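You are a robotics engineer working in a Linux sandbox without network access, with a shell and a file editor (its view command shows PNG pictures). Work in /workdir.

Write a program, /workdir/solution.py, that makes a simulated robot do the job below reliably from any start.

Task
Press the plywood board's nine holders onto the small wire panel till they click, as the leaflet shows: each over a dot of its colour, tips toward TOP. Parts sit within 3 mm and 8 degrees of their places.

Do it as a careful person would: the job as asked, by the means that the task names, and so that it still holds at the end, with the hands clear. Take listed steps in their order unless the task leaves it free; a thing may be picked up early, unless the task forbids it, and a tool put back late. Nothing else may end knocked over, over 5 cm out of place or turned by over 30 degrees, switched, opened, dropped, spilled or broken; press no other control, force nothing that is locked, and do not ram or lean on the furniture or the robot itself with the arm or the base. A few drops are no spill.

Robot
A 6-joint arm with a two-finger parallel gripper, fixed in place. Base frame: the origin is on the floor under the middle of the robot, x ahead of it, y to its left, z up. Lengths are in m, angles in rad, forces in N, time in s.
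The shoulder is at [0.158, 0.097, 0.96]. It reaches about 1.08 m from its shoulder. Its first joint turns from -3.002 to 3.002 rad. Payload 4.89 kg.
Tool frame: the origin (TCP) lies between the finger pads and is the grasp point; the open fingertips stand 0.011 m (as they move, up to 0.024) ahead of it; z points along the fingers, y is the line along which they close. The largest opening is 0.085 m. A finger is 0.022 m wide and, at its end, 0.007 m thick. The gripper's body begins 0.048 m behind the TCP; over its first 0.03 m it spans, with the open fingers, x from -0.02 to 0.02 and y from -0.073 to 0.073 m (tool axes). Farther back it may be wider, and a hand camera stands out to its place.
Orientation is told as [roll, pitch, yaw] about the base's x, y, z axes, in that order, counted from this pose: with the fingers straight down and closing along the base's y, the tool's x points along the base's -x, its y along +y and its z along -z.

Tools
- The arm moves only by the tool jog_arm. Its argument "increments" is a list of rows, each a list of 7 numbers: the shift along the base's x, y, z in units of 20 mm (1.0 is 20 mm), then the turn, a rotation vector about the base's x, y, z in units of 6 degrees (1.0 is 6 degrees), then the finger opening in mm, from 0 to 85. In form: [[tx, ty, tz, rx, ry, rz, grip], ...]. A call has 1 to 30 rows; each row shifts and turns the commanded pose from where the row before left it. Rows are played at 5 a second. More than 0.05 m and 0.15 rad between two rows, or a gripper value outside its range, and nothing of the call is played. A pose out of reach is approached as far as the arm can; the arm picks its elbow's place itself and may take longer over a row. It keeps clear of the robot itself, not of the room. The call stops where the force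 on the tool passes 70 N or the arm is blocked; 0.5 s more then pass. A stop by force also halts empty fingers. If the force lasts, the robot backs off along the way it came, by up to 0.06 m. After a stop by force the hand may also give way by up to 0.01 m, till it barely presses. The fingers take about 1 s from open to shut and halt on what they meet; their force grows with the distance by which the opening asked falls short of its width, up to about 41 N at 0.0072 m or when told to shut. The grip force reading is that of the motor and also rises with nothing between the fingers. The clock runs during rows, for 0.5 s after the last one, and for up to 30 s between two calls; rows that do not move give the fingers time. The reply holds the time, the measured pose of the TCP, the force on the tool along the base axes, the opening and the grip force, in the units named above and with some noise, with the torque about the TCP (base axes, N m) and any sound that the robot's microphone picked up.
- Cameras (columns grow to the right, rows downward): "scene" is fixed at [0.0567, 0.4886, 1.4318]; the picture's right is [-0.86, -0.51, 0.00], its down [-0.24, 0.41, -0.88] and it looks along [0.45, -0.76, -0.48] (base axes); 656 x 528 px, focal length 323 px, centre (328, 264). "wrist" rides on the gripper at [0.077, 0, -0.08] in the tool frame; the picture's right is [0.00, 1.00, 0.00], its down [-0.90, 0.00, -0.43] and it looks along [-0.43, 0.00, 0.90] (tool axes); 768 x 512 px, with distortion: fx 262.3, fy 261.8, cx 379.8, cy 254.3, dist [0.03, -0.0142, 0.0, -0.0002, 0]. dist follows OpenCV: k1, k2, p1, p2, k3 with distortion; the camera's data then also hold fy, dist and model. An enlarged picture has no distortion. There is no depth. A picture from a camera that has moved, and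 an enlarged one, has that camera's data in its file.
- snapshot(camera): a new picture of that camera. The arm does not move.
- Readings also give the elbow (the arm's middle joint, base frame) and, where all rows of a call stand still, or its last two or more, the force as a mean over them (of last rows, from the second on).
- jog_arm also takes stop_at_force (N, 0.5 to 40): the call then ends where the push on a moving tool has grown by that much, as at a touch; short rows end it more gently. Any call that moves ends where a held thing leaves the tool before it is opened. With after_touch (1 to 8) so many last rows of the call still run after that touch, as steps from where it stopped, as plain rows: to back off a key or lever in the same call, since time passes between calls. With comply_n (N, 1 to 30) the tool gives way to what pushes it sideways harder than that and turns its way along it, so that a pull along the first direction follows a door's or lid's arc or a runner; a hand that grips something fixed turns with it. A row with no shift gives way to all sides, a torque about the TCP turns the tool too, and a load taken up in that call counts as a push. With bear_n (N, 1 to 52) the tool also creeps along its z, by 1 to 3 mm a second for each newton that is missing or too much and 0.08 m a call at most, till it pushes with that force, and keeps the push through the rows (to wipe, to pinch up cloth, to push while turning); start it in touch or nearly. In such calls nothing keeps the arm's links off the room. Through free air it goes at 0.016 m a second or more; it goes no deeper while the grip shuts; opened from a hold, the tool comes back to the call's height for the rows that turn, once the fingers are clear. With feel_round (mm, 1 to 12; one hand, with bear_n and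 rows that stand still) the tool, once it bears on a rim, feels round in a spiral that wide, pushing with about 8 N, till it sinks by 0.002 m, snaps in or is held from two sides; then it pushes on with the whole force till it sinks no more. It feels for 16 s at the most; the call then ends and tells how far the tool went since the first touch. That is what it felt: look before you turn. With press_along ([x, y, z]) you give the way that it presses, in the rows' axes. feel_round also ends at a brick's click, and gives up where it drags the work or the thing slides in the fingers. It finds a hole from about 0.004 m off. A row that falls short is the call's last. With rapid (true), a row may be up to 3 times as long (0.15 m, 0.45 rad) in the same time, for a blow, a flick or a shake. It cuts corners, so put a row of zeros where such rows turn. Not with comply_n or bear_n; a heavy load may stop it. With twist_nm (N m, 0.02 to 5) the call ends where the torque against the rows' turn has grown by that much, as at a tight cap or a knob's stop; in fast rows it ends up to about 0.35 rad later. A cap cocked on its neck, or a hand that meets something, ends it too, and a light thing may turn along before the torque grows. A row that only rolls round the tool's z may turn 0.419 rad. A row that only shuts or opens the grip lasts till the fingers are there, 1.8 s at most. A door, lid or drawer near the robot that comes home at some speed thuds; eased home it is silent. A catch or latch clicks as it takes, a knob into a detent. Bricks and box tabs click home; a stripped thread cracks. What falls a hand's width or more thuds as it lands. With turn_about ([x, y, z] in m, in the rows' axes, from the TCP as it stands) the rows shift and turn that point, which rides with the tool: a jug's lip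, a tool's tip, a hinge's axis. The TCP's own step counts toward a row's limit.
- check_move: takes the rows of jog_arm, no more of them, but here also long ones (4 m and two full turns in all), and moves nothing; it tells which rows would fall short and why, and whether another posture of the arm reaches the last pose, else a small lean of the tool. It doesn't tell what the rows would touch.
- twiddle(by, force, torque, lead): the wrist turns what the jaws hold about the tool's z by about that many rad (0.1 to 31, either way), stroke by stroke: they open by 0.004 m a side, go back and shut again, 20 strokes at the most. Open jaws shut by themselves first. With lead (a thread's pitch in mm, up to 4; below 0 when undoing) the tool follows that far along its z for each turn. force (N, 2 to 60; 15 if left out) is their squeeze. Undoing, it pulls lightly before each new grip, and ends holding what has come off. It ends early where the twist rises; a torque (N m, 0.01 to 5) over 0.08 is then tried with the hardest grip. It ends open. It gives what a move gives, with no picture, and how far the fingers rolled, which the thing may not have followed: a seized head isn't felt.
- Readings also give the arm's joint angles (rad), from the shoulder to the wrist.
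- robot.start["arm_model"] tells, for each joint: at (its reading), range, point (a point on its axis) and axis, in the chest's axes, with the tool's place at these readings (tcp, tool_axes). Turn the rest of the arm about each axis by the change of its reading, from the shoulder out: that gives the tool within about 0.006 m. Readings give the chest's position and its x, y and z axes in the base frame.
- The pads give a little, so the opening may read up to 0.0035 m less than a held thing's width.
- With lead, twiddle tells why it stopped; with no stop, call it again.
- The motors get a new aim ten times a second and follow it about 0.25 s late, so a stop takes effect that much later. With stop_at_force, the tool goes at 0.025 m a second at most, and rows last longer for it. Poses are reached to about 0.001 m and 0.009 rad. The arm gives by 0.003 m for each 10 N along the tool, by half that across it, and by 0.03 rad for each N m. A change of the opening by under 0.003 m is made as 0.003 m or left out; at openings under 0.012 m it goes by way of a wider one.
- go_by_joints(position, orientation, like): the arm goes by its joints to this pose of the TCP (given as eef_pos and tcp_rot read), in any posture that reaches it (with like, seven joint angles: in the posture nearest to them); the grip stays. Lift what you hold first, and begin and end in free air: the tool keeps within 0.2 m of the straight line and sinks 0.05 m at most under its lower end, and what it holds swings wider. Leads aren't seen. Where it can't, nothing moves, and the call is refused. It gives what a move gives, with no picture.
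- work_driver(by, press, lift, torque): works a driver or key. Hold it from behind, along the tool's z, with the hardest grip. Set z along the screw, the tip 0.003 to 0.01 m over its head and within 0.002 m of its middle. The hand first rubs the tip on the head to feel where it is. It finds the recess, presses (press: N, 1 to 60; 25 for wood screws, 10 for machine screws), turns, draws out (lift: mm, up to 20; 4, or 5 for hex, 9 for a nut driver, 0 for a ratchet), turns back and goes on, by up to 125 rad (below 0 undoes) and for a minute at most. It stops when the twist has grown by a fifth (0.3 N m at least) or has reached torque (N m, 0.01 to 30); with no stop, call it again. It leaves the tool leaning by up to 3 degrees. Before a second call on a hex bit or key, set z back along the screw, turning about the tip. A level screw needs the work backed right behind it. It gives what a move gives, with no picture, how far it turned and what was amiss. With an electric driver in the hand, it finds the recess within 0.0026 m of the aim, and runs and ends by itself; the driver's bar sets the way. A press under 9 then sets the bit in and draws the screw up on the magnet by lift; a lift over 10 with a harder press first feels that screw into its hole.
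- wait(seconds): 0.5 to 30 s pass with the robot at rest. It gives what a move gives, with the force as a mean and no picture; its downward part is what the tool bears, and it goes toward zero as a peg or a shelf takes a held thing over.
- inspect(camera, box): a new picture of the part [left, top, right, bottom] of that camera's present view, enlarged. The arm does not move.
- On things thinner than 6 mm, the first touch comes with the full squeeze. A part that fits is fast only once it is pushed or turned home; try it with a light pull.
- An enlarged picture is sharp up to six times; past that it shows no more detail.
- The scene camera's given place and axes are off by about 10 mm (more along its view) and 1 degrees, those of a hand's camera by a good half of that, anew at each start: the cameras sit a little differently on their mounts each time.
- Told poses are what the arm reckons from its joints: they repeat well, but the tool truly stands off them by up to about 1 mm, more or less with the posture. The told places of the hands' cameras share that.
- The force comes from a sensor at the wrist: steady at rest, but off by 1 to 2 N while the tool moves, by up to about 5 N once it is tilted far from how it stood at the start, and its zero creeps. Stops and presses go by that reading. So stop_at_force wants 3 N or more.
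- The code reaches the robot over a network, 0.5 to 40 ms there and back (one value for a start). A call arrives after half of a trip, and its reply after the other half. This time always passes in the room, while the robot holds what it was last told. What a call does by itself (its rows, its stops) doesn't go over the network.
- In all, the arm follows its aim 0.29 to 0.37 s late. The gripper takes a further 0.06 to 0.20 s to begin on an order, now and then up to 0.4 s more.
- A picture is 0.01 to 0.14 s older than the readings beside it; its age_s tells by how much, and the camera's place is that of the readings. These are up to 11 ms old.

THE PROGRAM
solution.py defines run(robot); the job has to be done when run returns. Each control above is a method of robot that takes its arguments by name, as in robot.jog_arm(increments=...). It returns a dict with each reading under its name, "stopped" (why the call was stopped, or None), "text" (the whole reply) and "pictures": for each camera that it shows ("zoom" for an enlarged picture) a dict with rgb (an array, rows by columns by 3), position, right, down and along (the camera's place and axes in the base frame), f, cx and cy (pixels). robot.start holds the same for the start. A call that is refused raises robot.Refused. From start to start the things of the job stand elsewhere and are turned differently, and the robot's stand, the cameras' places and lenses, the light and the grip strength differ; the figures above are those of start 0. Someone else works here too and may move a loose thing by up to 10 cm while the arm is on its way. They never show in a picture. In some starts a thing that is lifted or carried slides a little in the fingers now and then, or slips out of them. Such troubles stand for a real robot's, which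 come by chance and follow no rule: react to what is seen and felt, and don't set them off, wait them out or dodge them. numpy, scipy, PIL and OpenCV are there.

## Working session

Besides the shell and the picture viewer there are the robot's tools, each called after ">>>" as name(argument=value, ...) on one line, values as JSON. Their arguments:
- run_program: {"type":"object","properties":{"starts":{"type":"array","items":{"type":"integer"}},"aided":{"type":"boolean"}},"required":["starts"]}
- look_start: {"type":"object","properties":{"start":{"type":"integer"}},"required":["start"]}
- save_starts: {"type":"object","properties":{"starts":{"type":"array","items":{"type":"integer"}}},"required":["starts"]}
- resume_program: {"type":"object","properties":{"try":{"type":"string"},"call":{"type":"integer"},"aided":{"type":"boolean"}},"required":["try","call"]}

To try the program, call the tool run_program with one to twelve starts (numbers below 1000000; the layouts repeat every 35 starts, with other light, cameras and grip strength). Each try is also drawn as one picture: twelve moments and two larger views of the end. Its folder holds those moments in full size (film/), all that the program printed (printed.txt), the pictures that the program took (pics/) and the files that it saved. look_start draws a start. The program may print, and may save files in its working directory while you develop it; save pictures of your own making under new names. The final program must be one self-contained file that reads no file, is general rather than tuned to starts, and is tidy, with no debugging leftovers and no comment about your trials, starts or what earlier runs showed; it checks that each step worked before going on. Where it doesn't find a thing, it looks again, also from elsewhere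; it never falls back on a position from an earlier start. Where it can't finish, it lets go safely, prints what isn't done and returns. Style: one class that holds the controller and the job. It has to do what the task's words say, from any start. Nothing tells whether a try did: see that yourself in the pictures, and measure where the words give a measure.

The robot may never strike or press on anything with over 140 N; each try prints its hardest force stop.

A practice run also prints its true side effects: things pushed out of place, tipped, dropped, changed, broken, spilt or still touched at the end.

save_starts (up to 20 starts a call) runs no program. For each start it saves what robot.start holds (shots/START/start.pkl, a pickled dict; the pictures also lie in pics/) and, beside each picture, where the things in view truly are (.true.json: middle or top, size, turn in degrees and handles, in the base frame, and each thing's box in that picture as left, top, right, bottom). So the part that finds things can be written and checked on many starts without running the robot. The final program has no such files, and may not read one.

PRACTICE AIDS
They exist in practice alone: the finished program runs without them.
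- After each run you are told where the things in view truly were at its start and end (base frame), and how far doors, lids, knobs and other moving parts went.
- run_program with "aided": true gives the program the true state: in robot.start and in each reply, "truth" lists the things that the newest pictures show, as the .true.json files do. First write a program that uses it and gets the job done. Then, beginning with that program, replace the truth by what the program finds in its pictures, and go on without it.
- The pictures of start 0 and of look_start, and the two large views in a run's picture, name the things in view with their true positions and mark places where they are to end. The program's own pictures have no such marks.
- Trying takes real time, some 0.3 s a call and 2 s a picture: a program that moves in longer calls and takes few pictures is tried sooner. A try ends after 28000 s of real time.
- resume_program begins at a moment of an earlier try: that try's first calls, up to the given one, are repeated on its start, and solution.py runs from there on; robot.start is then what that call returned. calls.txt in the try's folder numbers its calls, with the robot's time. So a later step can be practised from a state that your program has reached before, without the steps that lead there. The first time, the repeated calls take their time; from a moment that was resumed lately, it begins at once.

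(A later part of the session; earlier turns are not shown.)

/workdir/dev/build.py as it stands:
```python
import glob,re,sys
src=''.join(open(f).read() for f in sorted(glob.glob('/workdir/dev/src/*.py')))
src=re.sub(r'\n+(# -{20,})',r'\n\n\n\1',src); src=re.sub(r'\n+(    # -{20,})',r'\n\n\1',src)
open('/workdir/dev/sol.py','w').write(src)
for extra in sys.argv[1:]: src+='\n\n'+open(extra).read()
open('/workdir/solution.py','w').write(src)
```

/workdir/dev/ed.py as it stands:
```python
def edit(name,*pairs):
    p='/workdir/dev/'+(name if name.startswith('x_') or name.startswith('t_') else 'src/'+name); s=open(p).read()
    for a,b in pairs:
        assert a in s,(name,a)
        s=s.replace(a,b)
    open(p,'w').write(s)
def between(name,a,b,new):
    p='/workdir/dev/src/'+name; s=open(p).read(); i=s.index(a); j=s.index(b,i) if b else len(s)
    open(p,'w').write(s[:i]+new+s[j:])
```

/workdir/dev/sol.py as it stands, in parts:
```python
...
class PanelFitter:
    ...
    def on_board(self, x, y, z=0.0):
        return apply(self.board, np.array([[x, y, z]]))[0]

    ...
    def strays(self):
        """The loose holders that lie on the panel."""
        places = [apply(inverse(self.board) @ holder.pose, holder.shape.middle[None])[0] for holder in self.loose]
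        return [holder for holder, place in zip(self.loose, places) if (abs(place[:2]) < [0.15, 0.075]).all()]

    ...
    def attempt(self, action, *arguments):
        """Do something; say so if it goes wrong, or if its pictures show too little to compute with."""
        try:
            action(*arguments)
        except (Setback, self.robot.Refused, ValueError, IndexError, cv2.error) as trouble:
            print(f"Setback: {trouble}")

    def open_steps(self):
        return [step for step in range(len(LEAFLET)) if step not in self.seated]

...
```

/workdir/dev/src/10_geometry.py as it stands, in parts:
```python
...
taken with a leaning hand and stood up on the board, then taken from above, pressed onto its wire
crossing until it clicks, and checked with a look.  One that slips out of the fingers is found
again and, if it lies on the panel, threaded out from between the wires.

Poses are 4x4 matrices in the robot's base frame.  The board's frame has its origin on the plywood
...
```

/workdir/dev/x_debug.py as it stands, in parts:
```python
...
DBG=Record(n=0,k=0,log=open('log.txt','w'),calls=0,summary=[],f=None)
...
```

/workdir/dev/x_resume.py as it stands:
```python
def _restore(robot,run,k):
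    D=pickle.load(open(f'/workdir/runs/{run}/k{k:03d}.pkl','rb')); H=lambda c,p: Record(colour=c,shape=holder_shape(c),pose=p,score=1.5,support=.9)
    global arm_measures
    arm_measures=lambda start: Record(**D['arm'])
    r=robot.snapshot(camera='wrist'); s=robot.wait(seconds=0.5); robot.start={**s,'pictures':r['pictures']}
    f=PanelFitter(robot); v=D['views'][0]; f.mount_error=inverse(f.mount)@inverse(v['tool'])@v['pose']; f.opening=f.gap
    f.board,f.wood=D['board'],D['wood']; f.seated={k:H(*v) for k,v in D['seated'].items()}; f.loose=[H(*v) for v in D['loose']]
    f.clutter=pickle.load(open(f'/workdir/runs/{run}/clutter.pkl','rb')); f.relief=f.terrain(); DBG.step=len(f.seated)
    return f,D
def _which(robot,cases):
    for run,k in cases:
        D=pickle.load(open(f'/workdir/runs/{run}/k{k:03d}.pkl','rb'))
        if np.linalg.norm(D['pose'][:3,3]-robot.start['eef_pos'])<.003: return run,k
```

```bash
cd /workdir; cp dev/final_v1.py solution.py; awk '/slip.*/{n++} /call 9[89][0-9]|call 10/{p=1} p' runs/043_start6/log.txt | grep -v "plan NONE" | cut -c1-200 | head -50; awk 'NR%8==0' /tmp/mem.log | head -20
```

```text
STEP 6 call 980
  look#37 call 989 [-98.  15.  10.] 3 views: blue[-90  22  14] el26 az74 s1.77
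     true: calipe[-110   38   15] t0 | pen lo[-73   1  20] t0 | pen lo[-89  22  15] t63
 t1705 call 989 PUSH blue[-90  22  14] el26 az74 s1.77 way [-12. -22.   5.] c2.36 lean 0
   feel short 0.6 [ 0.1  0.4 -0.4] F [-1.  -0.3  0.6] 
STEP 6 call 996
  look#38 call 1005 [-96.  11.  17.] 3 views: blue[-91  20  14] el23 az80 s1.73
     true: calipe[-110   37   15] t0 | pen lo[-73   1  20] t0 | pen lo[-91  20  14] t66
 t1748 call 1005 PUSH blue[-91  20  14] el23 az80 s1.73 way [-14.  -4.   3.] c2.92 lean 0
   feel short 1.0 [-0.3  0.5 -0.8] F [-1.4 -0.5  0.6] 
   HEARD pop
STEP 6 call 1012
  look#39 call 1021 [-98.  18.  15.] 3 views: blue[-91  19  10] el5 az89 s1.66
     true: calipe[-110   37   17] t0 | pen lo[-73   1  20] t0 | pen lo[-91  19  10] t84
!! Setback: there is no way to grip the pen loop
STEP 6 call 1021
  look#40 call 1030 [-91.  19.  10.] 3 views: blue[-92  18   9] el5 az89 s1.63
     true: calipe[-110   37   17] t0 | pliers[-37  37  25] t0 | pen lo[-73   1  20] t0 | pen lo[-91  19  10] t84
 t1808 call 1030 DRAG blue[-92  18   9] el5 az89 s1.63 way [12.  3.  0.] c14.82 lean 14
   feel short 8.6 [0.1 0.1 8.6] F [-1.9 -0.3  1.1] stop
STEP 6 call 1037
PANEL at [0.9 0.6 9.9] -90.0 0 [0.876, 0.882] call 1040
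  look#41 call 1046 [-86.  20.   9.] 3 views: blue[-91  19  10] el5 az89 s1.58
     true: calipe[-109   38   17] t0 | pliers[-36  37  25] t0 | pen lo[-72   1  20] t0 | pen lo[-91  20  10] t85
 t1848 call 1046 PUSH blue[-91  19  10] el5 az89 s1.58 way [13. 22.  5.] c3.44 lean 0
   feel short 0.5 [ 0.1  0.5 -0. ] F [-1.4 -0.3  0.8] 
STEP 6 call 1053
  look#42 call 1062 [-84.  30.  12.] 3 views: blue[-90  19  10] el4 az89 s1.70
     true: calipe[-109   38   17] t0 | pliers[-36  37  25] t0 | pen lo[-72   1  20] t0 | pen lo[-91  20  10] t85
 t1874 call 1062 TOW blue[-90  19  10] el4 az89 s1.70 c12.02 w24.4 lean 9 closing[-0.1  -0.94 -0.34] to [-207.5  -32.3   11.1]
   sight#59 free x1 sup 0.89 d [-0.2  0.1 -0.1] [ 0.  -0.5  0.2] gap 34.0 
   feel short 0.8 [-0.5  0.6 -0.1] F [-1.3  0.   0.5] 
   HEARD pop
   WAY [ 0. -4. 18.] [  1. -11. -10.]
   wires 0.87 [ 0.4  0.4 -0.1]
PANEL at [-0.1 -1.4 15.9] -89.0 2 [0.876, 0.893] call 1073
Traceback (most recent call last):
  File "solution.py", line 2200, in run
    try: _run(_Count(robot))
         ~~~~^^^^^^^^^^^^^^^
  File "solution.py", line 2115, in run
    PanelFitter(robot).do_job()
    ~~~~~~~~~~~~~~~~~~~~~~~~~^^
  File "solution.py", line 2103, in do_job
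    self.work_on(step)
    ~~~~~~~~~~~~^^^^^^
  File "solution.py", line 2065, in work_on
    self.attempt(self.advance, step)
    ~~~~~~~~~~~~^^^^^^^^^^^^^^^^^^^^
  File "solution.py", line 2209, in _attemptawk: fatal: cannot open file `/tmp/mem.log' for reading: No such file or directory
```

```bash
cd /workdir; grep -h "look#38 " runs/019_start11/log.txt | cut -c1-150; grep -h "look#41 " runs/019_start8/log.txt | cut -c1-150; grep -h "look#22 " runs/016_start17/log.txt | cut -c1-150; grep -h "look#63 " runs/020_start9/log.txt | cut -c1-150;  cat /tmp/x.py | head -30; cat > dev/x_res_tow.py <<'E'
def _run(robot):
    run,k=_which(robot,[('019_start11',38),('019_start8',41),('016_start17',22),('020_start9',63),('043_start6',42)])
    f,D=_restore(robot,run,k); DBG.f=f; DBG.watch=False
    step=f.open_steps()[0]
    for _ in range(8):
        if not (f.strays() or f.unsure or f.held): break
        f.attempt(f.advance,step); f.attempt(f.look_for_lost)
    f.attempt(f.look_closely,f.on_board(0,0))
    f.attempt(f.stand_clear)
E
python3 dev/build.py dev/x_debug.py dev/x_watch.py dev/x_resume.py dev/x_res_tow.py
```

```text
  look#38 call 745 [21.  1. 10.] 3 views: blue[-19  19  12] el-13 az-155 s1.78
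  look#41 call 798 [-108.   -1.   10.] 3 views: blue[-91  20  12] el16 az27 s1.61
  look#22 call 493 [-23.  -2.  10.] 3 views: blue[-21 -18  15] el11 az-89 s1.82
  look#63 call 1251 [-99. -16.   9.] 3 views: white[-100  -15    9] el0 az-15 s1.30
def run(robot):
    f=PanelFitter(robot); print(f.pose[:3,3].round(2),robot.start['joint angles'][0],end=' ')
    m=f.meets_itself
    def mi(p):
        r=m(p); print('X' if r else '.',end=''); return r
    f.meets_itself=mi
    f.find_board(); print(f.board[:3,3].round(3))
```

>>> resume_program(try="019_start11", call=745, aided=true)

```text
start 11: the program ran to its end; ended at 1795 s after 84 calls; force stops 0; side effects: none; picture: runs/044_start11/film.png
truly, at the start (base frame, m): caliper sleeve middle [0.821, 0.303, 0.869], turned -60.0 degrees; pliers fork middle [0.965, -0.245, 0.876], turned -87.0 degrees; long clip hook middle [0.848, 0.23, 0.877], turned 154.0 degrees; long clip hook middle [0.974, -0.089, 0.868], turned -73.0 degrees; pen loop middle [0.869, -0.215, 0.878], turned -83.0 degrees; pen loop middle [0.859, 0.155, 0.878], turned -109.0 degrees; short clip hook middle [0.785, 0.18, 0.878], turned 97.0 degrees; short clip hook middle [0.909, -0.195, 0.878], turned 169.0 degrees; short clip hook middle [0.738, -0.151, 0.869], turned -75.0 degrees; small wire panel middle [0.851, -0.02, 0.879], turned -90.0 degrees
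truly, at the end (base frame, m): caliper sleeve middle [0.886, 0.09, 0.884], turned -90.0 degrees; pliers fork middle [0.888, 0.017, 0.894], turned -90.0 degrees; long clip hook middle [0.888, -0.056, 0.9], turned -90.0 degrees; long clip hook middle [0.888, -0.129, 0.9], turned -90.0 degrees; pen loop middle [0.834, -0.27, 0.886], turned 146.0 degrees; pen loop middle [0.859, 0.155, 0.878], turned -109.0 degrees; short clip hook middle [0.785, 0.18, 0.878], turned 97.0 degrees; short clip hook middle [0.909, -0.195, 0.878], turned 169.0 degrees; short clip hook middle [0.738, -0.151, 0.869], turned -75.0 degrees; small wire panel middle [0.851, -0.02, 0.879], turned -90.0 degrees; tool panel project board middle [0.855, -0.02, 0.876], turned -90.0 degrees; thick printed peg middle [1.005, 0.055, 0.875], turned -90.0 degrees; printed hook middle [1.031, -0.016, 0.864], turned -140.0 degrees; printed hook middle [1.101, 0.071, 0.864], turned -65.0 degrees; printed test cube middle [1.11, -0.035, 0.87], turned -75.0 degrees; index card middle [1.03, 0.235, 0.861], turned -94.0 degrees
truly, parts that move: bench scale tare button slides from 0 (shut) to 2 (open) mm: -0 at the start, -0 to -0 on the way, -0 at the end
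seated 4 real 146 calls 84 rss 290 bluT W !slip@26 bluu W
```

>>> resume_program(try="019_start8", call=798, aided=true)

```text
start 8: the program ran to its end; ended at 1737 s after 50 calls; force stops 0; side effects: none; picture: runs/045_start8/film.png
truly, at the start (base frame, m): caliper sleeve middle [0.809, 0.4, 0.869], turned -174.0 degrees; pliers fork middle [0.727, -0.102, 0.877], turned -178.0 degrees; long clip hook middle [0.794, 0.271, 0.877], turned 162.0 degrees; long clip hook middle [0.761, -0.199, 0.878], turned -76.0 degrees; pen loop middle [0.847, -0.119, 0.878], turned 171.0 degrees; pen loop middle [0.843, 0.296, 0.878], turned 71.0 degrees; short clip hook middle [0.692, 0.042, 0.869], turned -90.0 degrees; short clip hook middle [0.81, -0.104, 0.878], turned 32.0 degrees; short clip hook middle [0.694, 0.001, 0.869], turned -93.0 degrees; small wire panel middle [0.801, 0.08, 0.879], turned -90.0 degrees; tool panel project board middle [0.805, 0.08, 0.876], turned -90.0 degrees
truly, at the end (base frame, m): caliper sleeve middle [0.838, 0.189, 0.884], turned -90.0 degrees; pliers fork middle [0.838, 0.116, 0.894], turned -90.0 degrees; long clip hook middle [0.838, -0.03, 0.9], turned -90.0 degrees; long clip hook middle [0.838, 0.043, 0.9], turned -90.0 degrees; pen loop middle [0.774, 0.278, 0.878], turned -156.0 degrees; pen loop middle [0.843, 0.296, 0.878], turned 71.0 degrees; short clip hook middle [0.692, 0.042, 0.869], turned -90.0 degrees; short clip hook middle [0.81, -0.104, 0.878], turned 32.0 degrees; short clip hook middle [0.694, 0.001, 0.869], turned -93.0 degrees; small wire panel middle [0.801, 0.08, 0.879], turned -90.0 degrees; tool panel project board middle [0.805, 0.08, 0.876], turned -90.0 degrees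; thick printed peg middle [0.955, 0.155, 0.875], turned -90.0 degrees; printed peg middle [0.97, 0.205, 0.875], turned -90.0 degrees; printed hook middle [0.981, 0.084, 0.864], turned -140.0 degrees; printed hook middle [1.051, 0.171, 0.864], turned -65.0 degrees; index card middle [0.98, 0.335, 0.861], turned -94.0 degrees
seated 4 real 90 calls 50 rss 291 bluT W
```

>>> resume_program(try="016_start17", call=493, aided=true)

```text
start 17: the program ran to its end; ended at 1050 s after 50 calls; force stops 0; side effects: none; picture: runs/046_start17/film.png
truly, at the start (base frame, m): caliper sleeve middle [0.817, 0.357, 0.878], turned -49.0 degrees; pliers fork middle [0.882, -0.061, 0.878], turned 154.0 degrees; long clip hook middle [0.871, 0.324, 0.877], turned -70.0 degrees; long clip hook middle [0.789, -0.144, 0.877], turned 153.0 degrees; pen loop middle [0.916, -0.128, 0.875], turned -32.0 degrees; pen loop middle [0.693, 0.07, 0.875], turned 82.0 degrees; short clip hook middle [0.723, 0.342, 0.878], turned -141.0 degrees; short clip hook middle [0.88, -0.1, 0.878], turned -169.0 degrees; short clip hook middle [0.8, -0.073, 0.878], turned 169.0 degrees
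truly, at the end (base frame, m): caliper sleeve middle [0.837, 0.24, 0.884], turned 90.0 degrees; pliers fork middle [0.837, 0.167, 0.894], turned -89.0 degrees; long clip hook middle [0.837, 0.021, 0.9], turned -90.0 degrees; long clip hook middle [0.837, 0.094, 0.9], turned -90.0 degrees; pen loop middle [0.916, -0.128, 0.875], turned -32.0 degrees; pen loop middle [0.786, 0.325, 0.879], turned -169.0 degrees; short clip hook middle [0.723, 0.342, 0.878], turned -141.0 degrees; short clip hook middle [0.88, -0.1, 0.878], turned -169.0 degrees; short clip hook middle [0.8, -0.073, 0.878], turned 169.0 degrees; small wire panel middle [0.801, 0.13, 0.879], turned -90.0 degrees; tool panel project board middle [0.805, 0.13, 0.876], turned -90.0 degrees; thick printed peg middle [0.955, 0.205, 0.875], turned -90.0 degrees; printed hook middle [0.981, 0.134, 0.864], turned -140.0 degrees; printed test cube middle [1.06, 0.115, 0.87], turned -75.0 degrees; bench scale tare button middle [0.979, -0.105, 0.879], slid to -0.0 (shut 0.0, open 0.002); printed hook middle [1.051, 0.221, 0.864], turned -65.0 degrees
truly, parts that move: bench scale tare button slides from 0 (shut) to 2 (open) mm: -0 at the start, -0 to -0 on the way, -0 at the end
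seated 4 real 140 calls 50 rss 293 bluT W
```

```bash
cd /workdir; python3 dev/build.py; diff dev/final_v1.py solution.py; awk 'length>120' solution.py | wc -l; pgrep -af mem.sh
```

```text
44a45
> GRADE_COSTS = (np.inf, 1.2, 0.3, 0.0)  # by how much room the fingers have
1012a1014,1035
> def pinches(holder, tools):
>     """Tool poses centred on what lies between their pads, with the widths and the costs of those holds.
> 
>     A hold is good if the pads touch well inside their rims, opposite each other and near the weight.
>     """
>     local = apply(inverse(tools) @ holder.pose, np.vstack([holder.shape.weight_centre, holder.shape.edges]))
>     weight, points = np.split(local - tip_reach(0.0) * UP, [1], axis=1)
>     swept = (abs(points[..., 0]) < PAD_HALF_WIDTH + 1.2 * MM) & (points[..., 2] < 1.2 * MM)
>     outward = np.where(swept, [points[..., 1], -points[..., 1]], -1.0)
>     ends = outward.max(2)
>     nearness = np.exp((outward - ends[..., None]) / (2 * MM))
>     touch = np.einsum("snp,npk->snk", nearness / nearness.sum(2, keepdims=True), points[..., ::2])
>     inside_rims = np.minimum(PAD_HALF_WIDTH - abs(touch[..., 0]), -touch[..., 1]).min(0)
>     widths = np.maximum(ends.sum(0), MM)
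>     slant = np.linalg.norm(touch[0] - touch[1], axis=1) / widths
>     lever = np.linalg.norm(touch.mean(0) - weight[:, 0, ::2], axis=1)
>     cost = 3 * slant + lever / (25 * MM) + np.maximum(6 * MM - inside_rims, 0) / (3 * MM)
>     good = (widths > 4 * MM) & (slant < 0.5) & (inside_rims > 2.5 * MM)
>     centring = np.stack([0 * widths, (ends[0] - ends[1]) / 2, tip_reach(0.0) - tip_reach(widths)], -1)
>     return (tools @ frame(centring))[good], widths[good], cost[good]
> 
> 
1407a1431,1434
>     def repeats(self, tools):
>         """For each tool pose, the cost of trying once more what has been tried for this step."""
>         return 0.8 * sum(abs(apply(tools - poor, TIP_POINTS)).max((1, 2)) < 6 * MM for poor in self.poor_grips)
> 
1438c1465,1476
<     def purposes(self, holder, step, terrain):
---
>     def likely_grips(self, holder, terrain):
>         """The grips from above that are within reach and leave the fingertips room, their widths and marks."""
>         table, usable = grip_table(holder.colour), []
>         from_above = np.flatnonzero(-table.poses[:, :3, 2] @ holder.pose[2, :3] > np.cos(61 * DEG))
>         for part in np.array_split(from_above, 8):
>             picks = holder.pose @ table.poses[part]
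>             tips = apply(inverse(self.board) @ picks, on_both_fingers(TIP_POINTS, table.widths[part] + 4 * MM))
>             free = headroom(terrain.fingers[0], tips).min(1) > 0
>             usable += list(part[free][posture(self.arm, picks[free])[0]])
>         return table.poses[usable], table.widths[usable], table.marks[usable]
> 
>     def purposes(self, holder, grips, widths, marks, step, terrain):
1440,1441c1478
<         table = grip_table(holder.colour)
<         options = [("park", None, np.full(len(table.poses), 6.0 + 3 * len(self.poor_spots)))]
---
>         options = [("park", None, np.full(len(grips), 6.0 + 3 * len(self.poor_spots)))]
1443,1444c1480,1481
<             placed = rest @ table.poses
<             fits = (lean(placed) < 61 * DEG) & (hand_height(placed, table.widths + FINGER_ROOM) > 0)
---
>             placed = rest @ grips
>             fits = (lean(placed) < 61 * DEG) & (hand_height(placed, widths + FINGER_ROOM) > 0)
1448,1451c1485,1488
<             aside = np.linalg.norm(table.poses[:, :2, 3], axis=1)
<             straight = np.flatnonzero((lean(table.poses) < 11 * DEG) & (aside < 5 * MM) & (table.marks > 0.45))
<             widths, cost = table.widths[straight], np.full(len(table.poses), np.inf)
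<             grade = np.max([self.entry(seat @ table.poses[straight], widths, widths + FINGER_ROOM, terrain)
---
>             aside, cost = np.linalg.norm(grips[:, :2, 3], axis=1), np.full(len(grips), np.inf)
>             straight = np.flatnonzero((lean(grips) < 11 * DEG) & (aside < 5 * MM) & (marks > 0.45))
>             grips, widths = grips[straight], widths[straight]
>             grade = np.max([self.entry(seat @ grips, widths, widths + FINGER_ROOM, terrain)
1453,1454c1490,1491
<             tip_height = table.poses[straight, 2, 3] - tip_reach(widths)
<             cost[straight] = np.where(grade >= 2, 3 * lean(table.poses[straight]) + aside[straight] / (12 * MM)
---
>             tip_height = grips[:, 2, 3] - tip_reach(widths)
>             cost[straight] = np.where(grade >= 2, 3 * lean(grips) + aside[straight] / (12 * MM)
1461,1469c1498,1500
<         table = grip_table(holder.colour)
<         picks = holder.pose @ table.poses
<         usable = np.flatnonzero(lean(picks) < 61 * DEG)
<         tips = apply(inverse(self.board) @ picks[usable], on_both_fingers(TIP_POINTS, table.widths[usable] + 4 * MM))
<         usable = usable[headroom(terrain.fingers[0], tips).min(1) > 0]
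<         usable = usable[posture(self.arm, picks[usable])[0]]
<         picks, grips, widths, marks = picks[usable], table.poses[usable], table.widths[usable], table.marks[usable]
<         options = self.purposes(holder, step, terrain)
<         costs = np.array([cost[usable] for _, _, cost in options])
---
>         grips, widths, marks = self.likely_grips(holder, terrain)
>         picks, options = holder.pose @ grips, self.purposes(holder, grips, widths, marks, step, terrain)
>         costs = np.array([cost for _, _, cost in options])
1472,1473c1503
<         for poor in self.poor_grips:
<             cost += 0.8 * (abs(apply(picks, TIP_POINTS) - apply(poor, TIP_POINTS)).max((1, 2)) < 6 * MM)
---
>         cost += self.repeats(picks)
1478c1508
<                 entries += [(cost[k] + penalty + (0, 1.2, 0.3, 0)[g], k, room) for k, g in zip(batch, grade) if g]
---
>                 entries += [(cost[k] + penalty + GRADE_COSTS[g], k, room) for k, g in zip(batch, grade) if g]
1503a1534,1560
>     def random_tools(self, holder, count=2000):
>         """Tool poses within reach that point at a holder from above in all sorts of ways."""
>         depth, tilt, azimuth, roll = self.chance.uniform(0, [8 * MM, 50 * DEG, 2 * np.pi, 2 * np.pi], (count, 4)).T
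>         tips = apply(holder.pose, self.chance.choice(holder.shape.surface, count)) - np.outer(depth, UP)
>         tools = frame(tips) @ spin(azimuth) @ frame(axes=turn(np.outer(tilt, [1, 0, 0])) @ HAND_DOWN) @ spin(roll)
>         tools = backed_off(tools, tip_reach(0.0))
>         return tools[posture(self.arm, tools)[0]]
> 
>     def plan_tow(self, holder):
>         """A hold on any edges of a holder whose faces the hand can't get at, and a roomy place to take it to."""
>         terrain = self.terrain(holder)
>         found = [pinches(holder, self.random_tools(holder)[:400]) for _ in range(80)]
>         tools, widths, cost = map(np.concatenate, zip(*found))
>         grade = self.entry(tools, widths, widths + FINGER_ROOM, terrain)
>         cost += 0.3 * (lean(tools) / (45 * DEG)) ** 2 + self.repeats(tools) + np.take(GRADE_COSTS, grade)
>         lying = inverse(self.board) @ holder.pose
>         to_robot = (self.arm.shoulder - holder.pose[:3, 3]) @ self.board[:3, :3]
>         rest = spin(-np.arctan2(to_robot[1], to_robot[0])) @ frame(axes=lying[:3, :3])
>         rest = shifted(rest, (2 * MM - apply(rest, holder.shape.corners)[:, 2].min()) * UP)
>         for k in np.argsort(cost)[:min(8, np.count_nonzero(grade))]:
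>             grip = inverse(holder.pose) @ tools[k]
>             place = self.set_down_pose(holder, rest, grip, widths[k], terrain)
>             if place is not None:
>                 return Record(kind="tow", holder=holder, grip=grip, width=widths[k], opening=widths[k] + FINGER_ROOM,
>                               place=place, cost=5.0 + 3 * len(self.poor_spots) + cost[k])
>         return None
> 
1548c1605,1606
<         tools, moves = self.fingertip_poses(points, terrain), []
---
>         inner = points[np.linalg.norm((points - points.mean(0))[:, :2], axis=1) < 16 * MM]
>         tools, moves, effort = self.fingertip_poses(inner, terrain), [], 3.7 + 0.5 * len(self.poor_ways)
1556,1557c1614,1615
<                                     cost=3.7 + np.linalg.norm(way) / 0.1 + (after.cost if after else 10.0)))
<             if len(moves) >= 4 and (len(moves) >= 20 or min(move.cost for move in moves) < 9.0):
---
>                                     cost=effort + np.linalg.norm(way) / 0.1 + (after.cost if after else 10.0)))
>             if len(moves) >= 4 and (len(moves) >= 20 or min(move.cost for move in moves) < effort + 5.3):
1652c1710,1711
<         if not -4.5 * MM < self.gap - move.width < 2 * MM:
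---
>         least = 2.5 * MM if move.kind == "tow" else move.width - 4.5 * MM  # pinched by its edges, it may turn
>         if not least < self.gap < move.width + 2 * MM:
1742a1802,1812
>     def tow(self, move):
>         """Pinch a holder and carry it low to a roomy place, there to lie as it may."""
>         start, end = (middle_of(move.holder.shape, pose) for pose in (move.holder.pose, move.place))
>         self.poor_spots.append(apply(inverse(self.board), end[None])[0])
>         self.unsure.append(start)
>         self.pick_up(move)
>         self.travel(shifted(move.place @ move.grip, HOVER * UP))
>         self.lower_to(move.place @ move.grip, 3.0)
>         self.let_go()
>         self.unsure[-1] = end
> 
1749c1819
<         if self.feel_to(move.tool[:3, 3] - 4 * MM * UP, 3.0) < 8 * MM and self.reply["stopped"]:
---
>         if self.feel_to(move.tool[:3, 3] - 7 * MM * UP, 3.0) < 11 * MM and self.reply["stopped"]:
1910,1911d1979
<         if not any(moves) and len(self.poor_ways) % 3 < 2:
<             moves += [self.plan_push(holder) for holder in self.strays()]
1913a1982,1985
>             if len(self.poor_spots) < 3:
>                 moves += [self.plan_tow(holder) for holder, _ in wanted]
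>             if not any(moves) and len(self.poor_ways) % 3 < 2:
>                 moves += [self.plan_push(holder) for holder in self.strays()]
1966,1969c2038,2040
<         if move.kind == "drag":
<             return self.drag(move)
<         if move.kind == "push":
<             return self.push(move)
---
>         shifts = {"tow": self.tow, "drag": self.drag, "push": self.push}
>         if move.kind in shifts:
>             return shifts[move.kind](move)
0
```

```bash
cd /workdir; python3 - <<'E'
import sys; sys.path.insert(0,'dev')
from ed import *
edit('10_geometry.py',('''crossing until it clicks, and checked with a look.  One that slips out of the fingers is found
again and, if it lies on the panel, threaded out from between the wires.
''','''crossing until it clicks, and checked with a look.  One that lies in a tight spot is first moved
to a roomier one.  One that slips out of the fingers is found again and, if it lies on the panel,
threaded out from between the wires.
'''))
E
python3 dev/build.py; cp solution.py dev/final_v2.py; md5sum solution.py; python3 -c "import ast;ast.parse(open('solution.py').read())"; grep -n -i -E "DBG|truth|pickle|open\(|imwrite" solution.py; tail -3 solution.py
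```

```text
1b11d6cdcf06440115aec600f1ba1601  solution.py

def run(robot):
    PanelFitter(robot).do_job()
```

>>> run_program(starts=[1080,1081,1051,1060,1062,1068])

```text
start 1080: the program ran to its end; ended at 1664 s after 964 calls; force stops 0; side effects: none; picture: runs/047_start1080/film.png
truly, at the start (base frame, m): caliper sleeve middle [0.925, 0.181, 0.878], turned 133.0 degrees; pliers fork middle [0.794, -0.304, 0.879], turned 24.0 degrees; long clip hook middle [0.859, 0.18, 0.877], turned 36.0 degrees; long clip hook middle [0.967, -0.306, 0.875], turned 9.0 degrees; pen loop middle [0.783, -0.266, 0.878], turned 53.0 degrees; pen loop middle [0.828, 0.23, 0.878], turned -37.0 degrees; short clip hook middle [0.745, 0.107, 0.869], turned -77.0 degrees; short clip hook middle [0.913, -0.195, 0.878], turned -179.0 degrees; short clip hook middle [0.862, -0.281, 0.878], turned 115.0 degrees
truly, at the end (base frame, m): caliper sleeve middle [0.887, 0.089, 0.884], turned -91.0 degrees; pliers fork middle [0.887, 0.016, 0.894], turned -90.0 degrees; long clip hook middle [0.887, -0.057, 0.9], turned -90.0 degrees; long clip hook middle [0.887, -0.13, 0.9], turned -90.0 degrees; pen loop middle [0.851, -0.094, 0.889], turned 90.0 degrees; pen loop middle [0.851, 0.052, 0.889], turned -90.0 degrees; short clip hook middle [0.814, -0.13, 0.888], turned -90.0 degrees; short clip hook middle [0.814, -0.021, 0.888], turned -90.0 degrees; short clip hook middle [0.814, 0.089, 0.888], turned -90.0 degrees; small wire panel middle [0.851, -0.021, 0.879], turned -90.0 degrees; tool panel project board middle [0.855, -0.02, 0.876], turned -90.0 degrees; bench scale tare button middle [1.029, -0.255, 0.879], slid to -0.0 (shut 0.0, open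 0.002); printed hook middle [1.031, -0.016, 0.864], turned -140.0 degrees; thick printed peg middle [1.005, 0.055, 0.875], turned -90.0 degrees; filament scrap middle [1.033, -0.328, 0.861], turned -60.0 degrees; printed peg middle [1.02, 0.105, 0.875], turned -90.0 degrees
truly, parts that move: bench scale tare button slides from 0 (shut) to 2 (open) mm: -0 at the start, -0 to -0 on the way, -0 at the end; printer file button slides from 0 (shut) to 2 (open) mm: -0 at the start, -0 to -0 on the way, -0 at the end; print bed slides from -32 (shut) to 32 (open) mm: -0 at the start, -0 to -0 on the way, -0 at the end
Setback: the fingers met something on their way to the long clip hook
Setback: the short clip hook slipped out of the fingers
All nine holders are pressed home.

start 1081: the program ran to its end; ended at 1508 s after 889 calls; force stops 0; side effects: none; picture: runs/047_start1081/film.png
truly, at the start (base frame, m): caliper sleeve middle [0.78, 0.194, 0.878], turned -89.0 degrees; pliers fork middle [0.817, -0.292, 0.873], turned -22.0 degrees; long clip hook middle [0.783, 0.096, 0.878], turned -25.0 degrees; long clip hook middle [0.698, -0.296, 0.877], turned -11.0 degrees; pen loop middle [0.762, -0.287, 0.878], turned 79.0 degrees; pen loop middle [0.693, 0.183, 0.878], turned 166.0 degrees; short clip hook middle [0.702, 0.11, 0.878], turned -1.0 degrees; short clip hook middle [0.65, -0.27, 0.885], turned -90.0 degrees; short clip hook middle [0.69, -0.249, 0.878], turned 46.0 degrees
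truly, at the end (base frame, m): caliper sleeve middle [0.737, 0.04, 0.884], turned -91.0 degrees; pliers fork middle [0.737, -0.033, 0.894], turned -90.0 degrees; long clip hook middle [0.737, -0.179, 0.9], turned -90.0 degrees; long clip hook middle [0.737, -0.106, 0.9], turned -91.0 degrees; pen loop middle [0.701, -0.143, 0.889], turned -90.0 degrees; pen loop middle [0.701, 0.003, 0.889], turned 90.0 degrees; short clip hook middle [0.664, -0.179, 0.888], turned -90.0 degrees; short clip hook middle [0.664, 0.04, 0.888], turned -90.0 degrees; short clip hook middle [0.664, -0.07, 0.888], turned -91.0 degrees; small wire panel middle [0.701, -0.07, 0.879], turned -90.0 degrees; tool panel project board middle [0.705, -0.07, 0.876], turned -90.0 degrees; printed hook middle [0.881, -0.066, 0.864], turned -140.0 degrees; thick printed peg middle [0.855, 0.005, 0.875], turned -90.0 degrees; bench scale tare button middle [0.879, -0.305, 0.879], slid to -0.0 (shut 0.0, open 0.002); printed peg middle [0.87, 0.055, 0.875], turned -90.0 degrees; filament scrap middle [0.883, -0.378, 0.861], turned -60.0 degrees
truly, parts that move: bench scale tare button slides from 0 (shut) to 2 (open) mm: -0 at the start, -0 to -0 on the way, -0 at the end; printer file button slides from 0 (shut) to 2 (open) mm: -0 at the start, -0 to -0 on the way, -0 at the end; printer heat button slides from 0 (shut) to 2 (open) mm: -0 at the start, -0 to -0 on the way, -0 at the end; print bed slides from -32 (shut) to 32 (open) mm: -0 at the start, -0 to -0 on the way, -0 at the end
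Setback: the fingers met something on their way to the pliers fork
Setback: the pliers fork slipped out of the fingers
Setback: the short clip hook slipped out of the fingers
Setback: the fingers met something on their way to the short clip hook
All nine holders are pressed home.

start 1051: the program ran to its end; ended at 1819 s after 1070 calls; force stops 0; side effects: none; picture: runs/047_start1051/film.png
truly, at the start (base frame, m): caliper sleeve middle [0.859, 0.224, 0.878], turned 127.0 degrees; pliers fork middle [0.878, -0.2, 0.877], turned -22.0 degrees; long clip hook middle [0.85, 0.165, 0.877], turned -170.0 degrees; long clip hook middle [0.686, -0.294, 0.868], turned -72.0 degrees; pen loop middle [0.686, -0.214, 0.869], turned 165.0 degrees; pen loop middle [0.821, 0.292, 0.869], turned -100.0 degrees; short clip hook middle [0.786, -0.199, 0.878], turned 85.0 degrees; short clip hook middle [0.787, -0.295, 0.878], turned 116.0 degrees
truly, at the end (base frame, m): caliper sleeve middle [0.837, 0.09, 0.884], turned -90.0 degrees; pliers fork middle [0.837, 0.017, 0.894], turned -90.0 degrees; long clip hook middle [0.837, -0.056, 0.9], turned -90.0 degrees; long clip hook middle [0.837, -0.129, 0.9], turned -90.0 degrees; pen loop middle [0.801, 0.053, 0.889], turned 90.0 degrees; pen loop middle [0.801, -0.093, 0.889], turned -90.0 degrees; short clip hook middle [0.764, -0.02, 0.888], turned -90.0 degrees; short clip hook middle [0.764, -0.129, 0.888], turned -90.0 degrees; short clip hook middle [0.764, 0.09, 0.888], turned -90.0 degrees; small wire panel middle [0.801, -0.02, 0.879], turned -90.0 degrees; tool panel project board middle [0.805, -0.02, 0.876], turned -90.0 degrees; printed hook middle [0.981, -0.016, 0.864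], turned -140.0 degrees; bench scale tare button middle [0.979, -0.255, 0.879], slid to -0.0 (shut 0.0, open 0.002); thick printed peg middle [0.955, 0.055, 0.875], turned -90.0 degrees; filament scrap middle [0.983, -0.328, 0.861], turned -60.0 degrees; printed peg middle [0.97, 0.105, 0.875], turned -90.0 degrees
truly, parts that move: bench scale tare button slides from 0 (shut) to 2 (open) mm: -0 at the start, -0 to -0 on the way, -0 at the end
Setback: the pliers fork slipped out of the fingers
Setback: the long clip hook slipped out of the fingers
Setback: the pen loop slipped out of the fingers
Setback: the short clip hook slipped out of the fingers
Setback: the short clip hook slipped out of the fingers
Setback: the short clip hook slipped out of the fingers
All nine holders are pressed home.

start 1060: the program ran to its end; ended at 1315 s after 814 calls; force stops 0; side effects: none; picture: runs/047_start1060/film.png
truly, at the start (base frame, m): caliper sleeve middle [0.879, 0.258, 0.869], turned -29.0 degrees; pliers fork middle [0.87, -0.243, 0.877], turned 67.0 degrees; long clip hook middle [0.871, 0.164, 0.877], turned 71.0 degrees; long clip hook middle [0.75, -0.332, 0.897], turned 180.0 degrees; pen loop middle [0.857, -0.332, 0.886], turned -90.0 degrees; pen loop middle [0.741, 0.244, 0.869], turned -110.0 degrees; short clip hook middle [0.799, 0.136, 0.878], turned -47.0 degrees; short clip hook middle [0.833, -0.298, 0.878], turned -62.0 degrees; short clip hook middle [0.793, -0.291, 0.878], turned 135.0 degrees
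truly, at the end (base frame, m): caliper sleeve middle [0.837, 0.04, 0.884], turned -90.0 degrees; pliers fork middle [0.837, -0.033, 0.894], turned -90.0 degrees; long clip hook middle [0.837, -0.179, 0.9], turned -90.0 degrees; long clip hook middle [0.837, -0.106, 0.9], turned -90.0 degrees; pen loop middle [0.801, 0.003, 0.889], turned -90.0 degrees; pen loop middle [0.801, -0.143, 0.889], turned 90.0 degrees; short clip hook middle [0.764, 0.04, 0.888], turned -90.0 degrees; short clip hook middle [0.764, -0.07, 0.888], turned -90.0 degrees; short clip hook middle [0.764, -0.179, 0.888], turned -90.0 degrees; small wire panel middle [0.801, -0.07, 0.879], turned -90.0 degrees; tool panel project board middle [0.805, -0.07, 0.876], turned -90.0 degrees; bench scale tare button middle [0.979, -0.305, 0.879], slid to -0.0 (shut 0.0, open 0.002); printed hook middle [0.981, -0.066, 0.864], turned -140.0 degrees; thick printed peg middle [0.955, 0.005, 0.875], turned -90.0 degrees; filament scrap middle [0.983, -0.378, 0.861], turned -60.0 degrees; printed peg middle [0.97, 0.055, 0.875], turned -90.0 degrees
truly, parts that move: bench scale tare button slides from 0 (shut) to 2 (open) mm: -0 at the start, -0 to -0 on the way, -0 at the end
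Setback: the short clip hook slipped out of the fingers
All nine holders are pressed home.

start 1062: the program ran to its end; ended at 1741 s after 1045 calls; force stops 0; side effects: none; picture: runs/047_start1062/film.png
truly, at the start (base frame, m): caliper sleeve middle [0.762, 0.333, 0.878], turned 12.0 degrees; pliers fork middle [0.68, -0.099, 0.879], turned -81.0 degrees; long clip hook middle [0.69, 0.308, 0.877], turned 39.0 degrees; long clip hook middle [0.633, -0.097, 0.868], turned -81.0 degrees; pen loop middle [0.837, -0.123, 0.878], turned 2.0 degrees; pen loop middle [0.867, 0.04, 0.869], turned -172.0 degrees; short clip hook middle [0.644, 0.06, 0.869], turned -74.0 degrees; short clip hook middle [0.748, -0.168, 0.878], turned 85.0 degrees; short clip hook middle [0.677, -0.151, 0.878], turned 98.0 degrees
truly, at the end (base frame, m): caliper sleeve middle [0.787, 0.189, 0.884], turned 90.0 degrees; pliers fork middle [0.787, 0.116, 0.894], turned -90.0 degrees; long clip hook middle [0.787, 0.043, 0.9], turned -91.0 degrees; long clip hook middle [0.787, -0.03, 0.9], turned -90.0 degrees; pen loop middle [0.751, 0.152, 0.889], turned 90.0 degrees; pen loop middle [0.751, 0.006, 0.889], turned -90.0 degrees; short clip hook middle [0.714, -0.03, 0.888], turned -90.0 degrees; short clip hook middle [0.714, 0.189, 0.888], turned -90.0 degrees; short clip hook middle [0.714, 0.079, 0.888], turned -90.0 degrees; small wire panel middle [0.751, 0.079, 0.879], turned -90.0 degrees; tool panel project board middle [0.755, 0.08, 0.876], turned -90.0 degrees; bench scale tare button middle [0.929, -0.155, 0.879], slid to -0.0 (shut 0.0, open 0.002); printed hook middle [0.931, 0.084, 0.864], turned -140.0 degrees; thick printed peg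 middle [0.905, 0.155, 0.875], turned -90.0 degrees; filament scrap middle [0.933, -0.228, 0.861], turned -60.0 degrees; printed peg middle [0.92, 0.205, 0.875], turned -90.0 degrees
truly, parts that move: bench scale tare button slides from 0 (shut) to 2 (open) mm: -0 at the start, -0 to -0 on the way, -0 at the end; printer file button slides from 0 (shut) to 2 (open) mm: -0 at the start, -0 to -0 on the way, -0 at the end; printer power switch turns from -11 (shut) to 11 (open) degrees: -11 at the start, -11 to -11 on the way, -11 at the end
Setback: the caliper sleeve slipped out of the fingers
Setback: the long clip hook slipped out of the fingers
Setback: the pen loop slipped out of the fingers
Setback: the pen loop is no longer where it was
Setback: the short clip hook slipped out of the fingers
All nine holders are pressed home.

start 1068: the program ran to its end; ended at 1392 s after 877 calls; force stops 0; side effects: none; picture: runs/047_start1068/film.png
truly, at the start (base frame, m): caliper sleeve middle [0.815, 0.319, 0.878], turned 64.0 degrees; pliers fork middle [0.735, -0.155, 0.877], turned -169.0 degrees; long clip hook middle [0.688, 0.125, 0.868], turned -88.0 degrees; long clip hook middle [0.786, -0.118, 0.877], turned -122.0 degrees; pen loop middle [0.677, -0.115, 0.87], turned 125.0 degrees; pen loop middle [0.732, 0.397, 0.869], turned -73.0 degrees; short clip hook middle [0.867, 0.289, 0.878], turned -34.0 degrees; short clip hook middle [0.776, -0.192, 0.878], turned -172.0 degrees; short clip hook middle [0.917, -0.173, 0.869], turned 78.0 degrees; small wire panel middle [0.801, 0.08, 0.879], turned -90.0 degrees; tool panel project board middle [0.805, 0.08, 0.876], turned -90.0 degrees
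truly, at the end (base frame, m): caliper sleeve middle [0.837, 0.19, 0.884], turned 90.0 degrees; pliers fork middle [0.837, 0.117, 0.894], turned -90.0 degrees; long clip hook middle [0.837, -0.029, 0.9], turned -90.0 degrees; long clip hook middle [0.837, 0.044, 0.9], turned -90.0 degrees; pen loop middle [0.801, 0.153, 0.889], turned 90.0 degrees; pen loop middle [0.801, 0.007, 0.889], turned -90.0 degrees; short clip hook middle [0.764, 0.08, 0.888], turned -90.0 degrees; short clip hook middle [0.764, 0.19, 0.888], turned -90.0 degrees; short clip hook middle [0.764, -0.029, 0.888], turned -91.0 degrees; small wire panel middle [0.801, 0.08, 0.879], turned -90.0 degrees; tool panel project board middle [0.805, 0.08, 0.876], turned -90.0 degrees; bench scale tare button middle [0.979, -0.155, 0.879], slid to -0.0 (shut 0.0, open 0.002); printed hook middle [0.981, 0.084, 0.864], turned -140.0 degrees; thick printed peg middle [0.955, 0.155, 0.875], turned -90.0 degrees; filament scrap middle [0.983, -0.228, 0.861], turned -60.0 degrees; bench scale middle [1.065, -0.1, 0.869], turned -90.0 degrees
truly, parts that move: bench scale tare button slides from 0 (shut) to 2 (open) mm: -0 at the start, -0 to -0 on the way, -0 at the end; printer heat button slides from 0 (shut) to 2 (open) mm: -0 at the start, -0 to -0 on the way, -0 at the end; print bed slides from -32 (shut) to 32 (open) mm: -0 at the start, -0 to -0 on the way, -0 at the end
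Setback: the long clip hook slipped out of the fingers
All nine holders are pressed home.
```

```bash
cd /workdir; md5sum solution.py dev/final_v2.py
```

```text
1b11d6cdcf06440115aec600f1ba1601  solution.py
1b11d6cdcf06440115aec600f1ba1601  dev/final_v2.py
```

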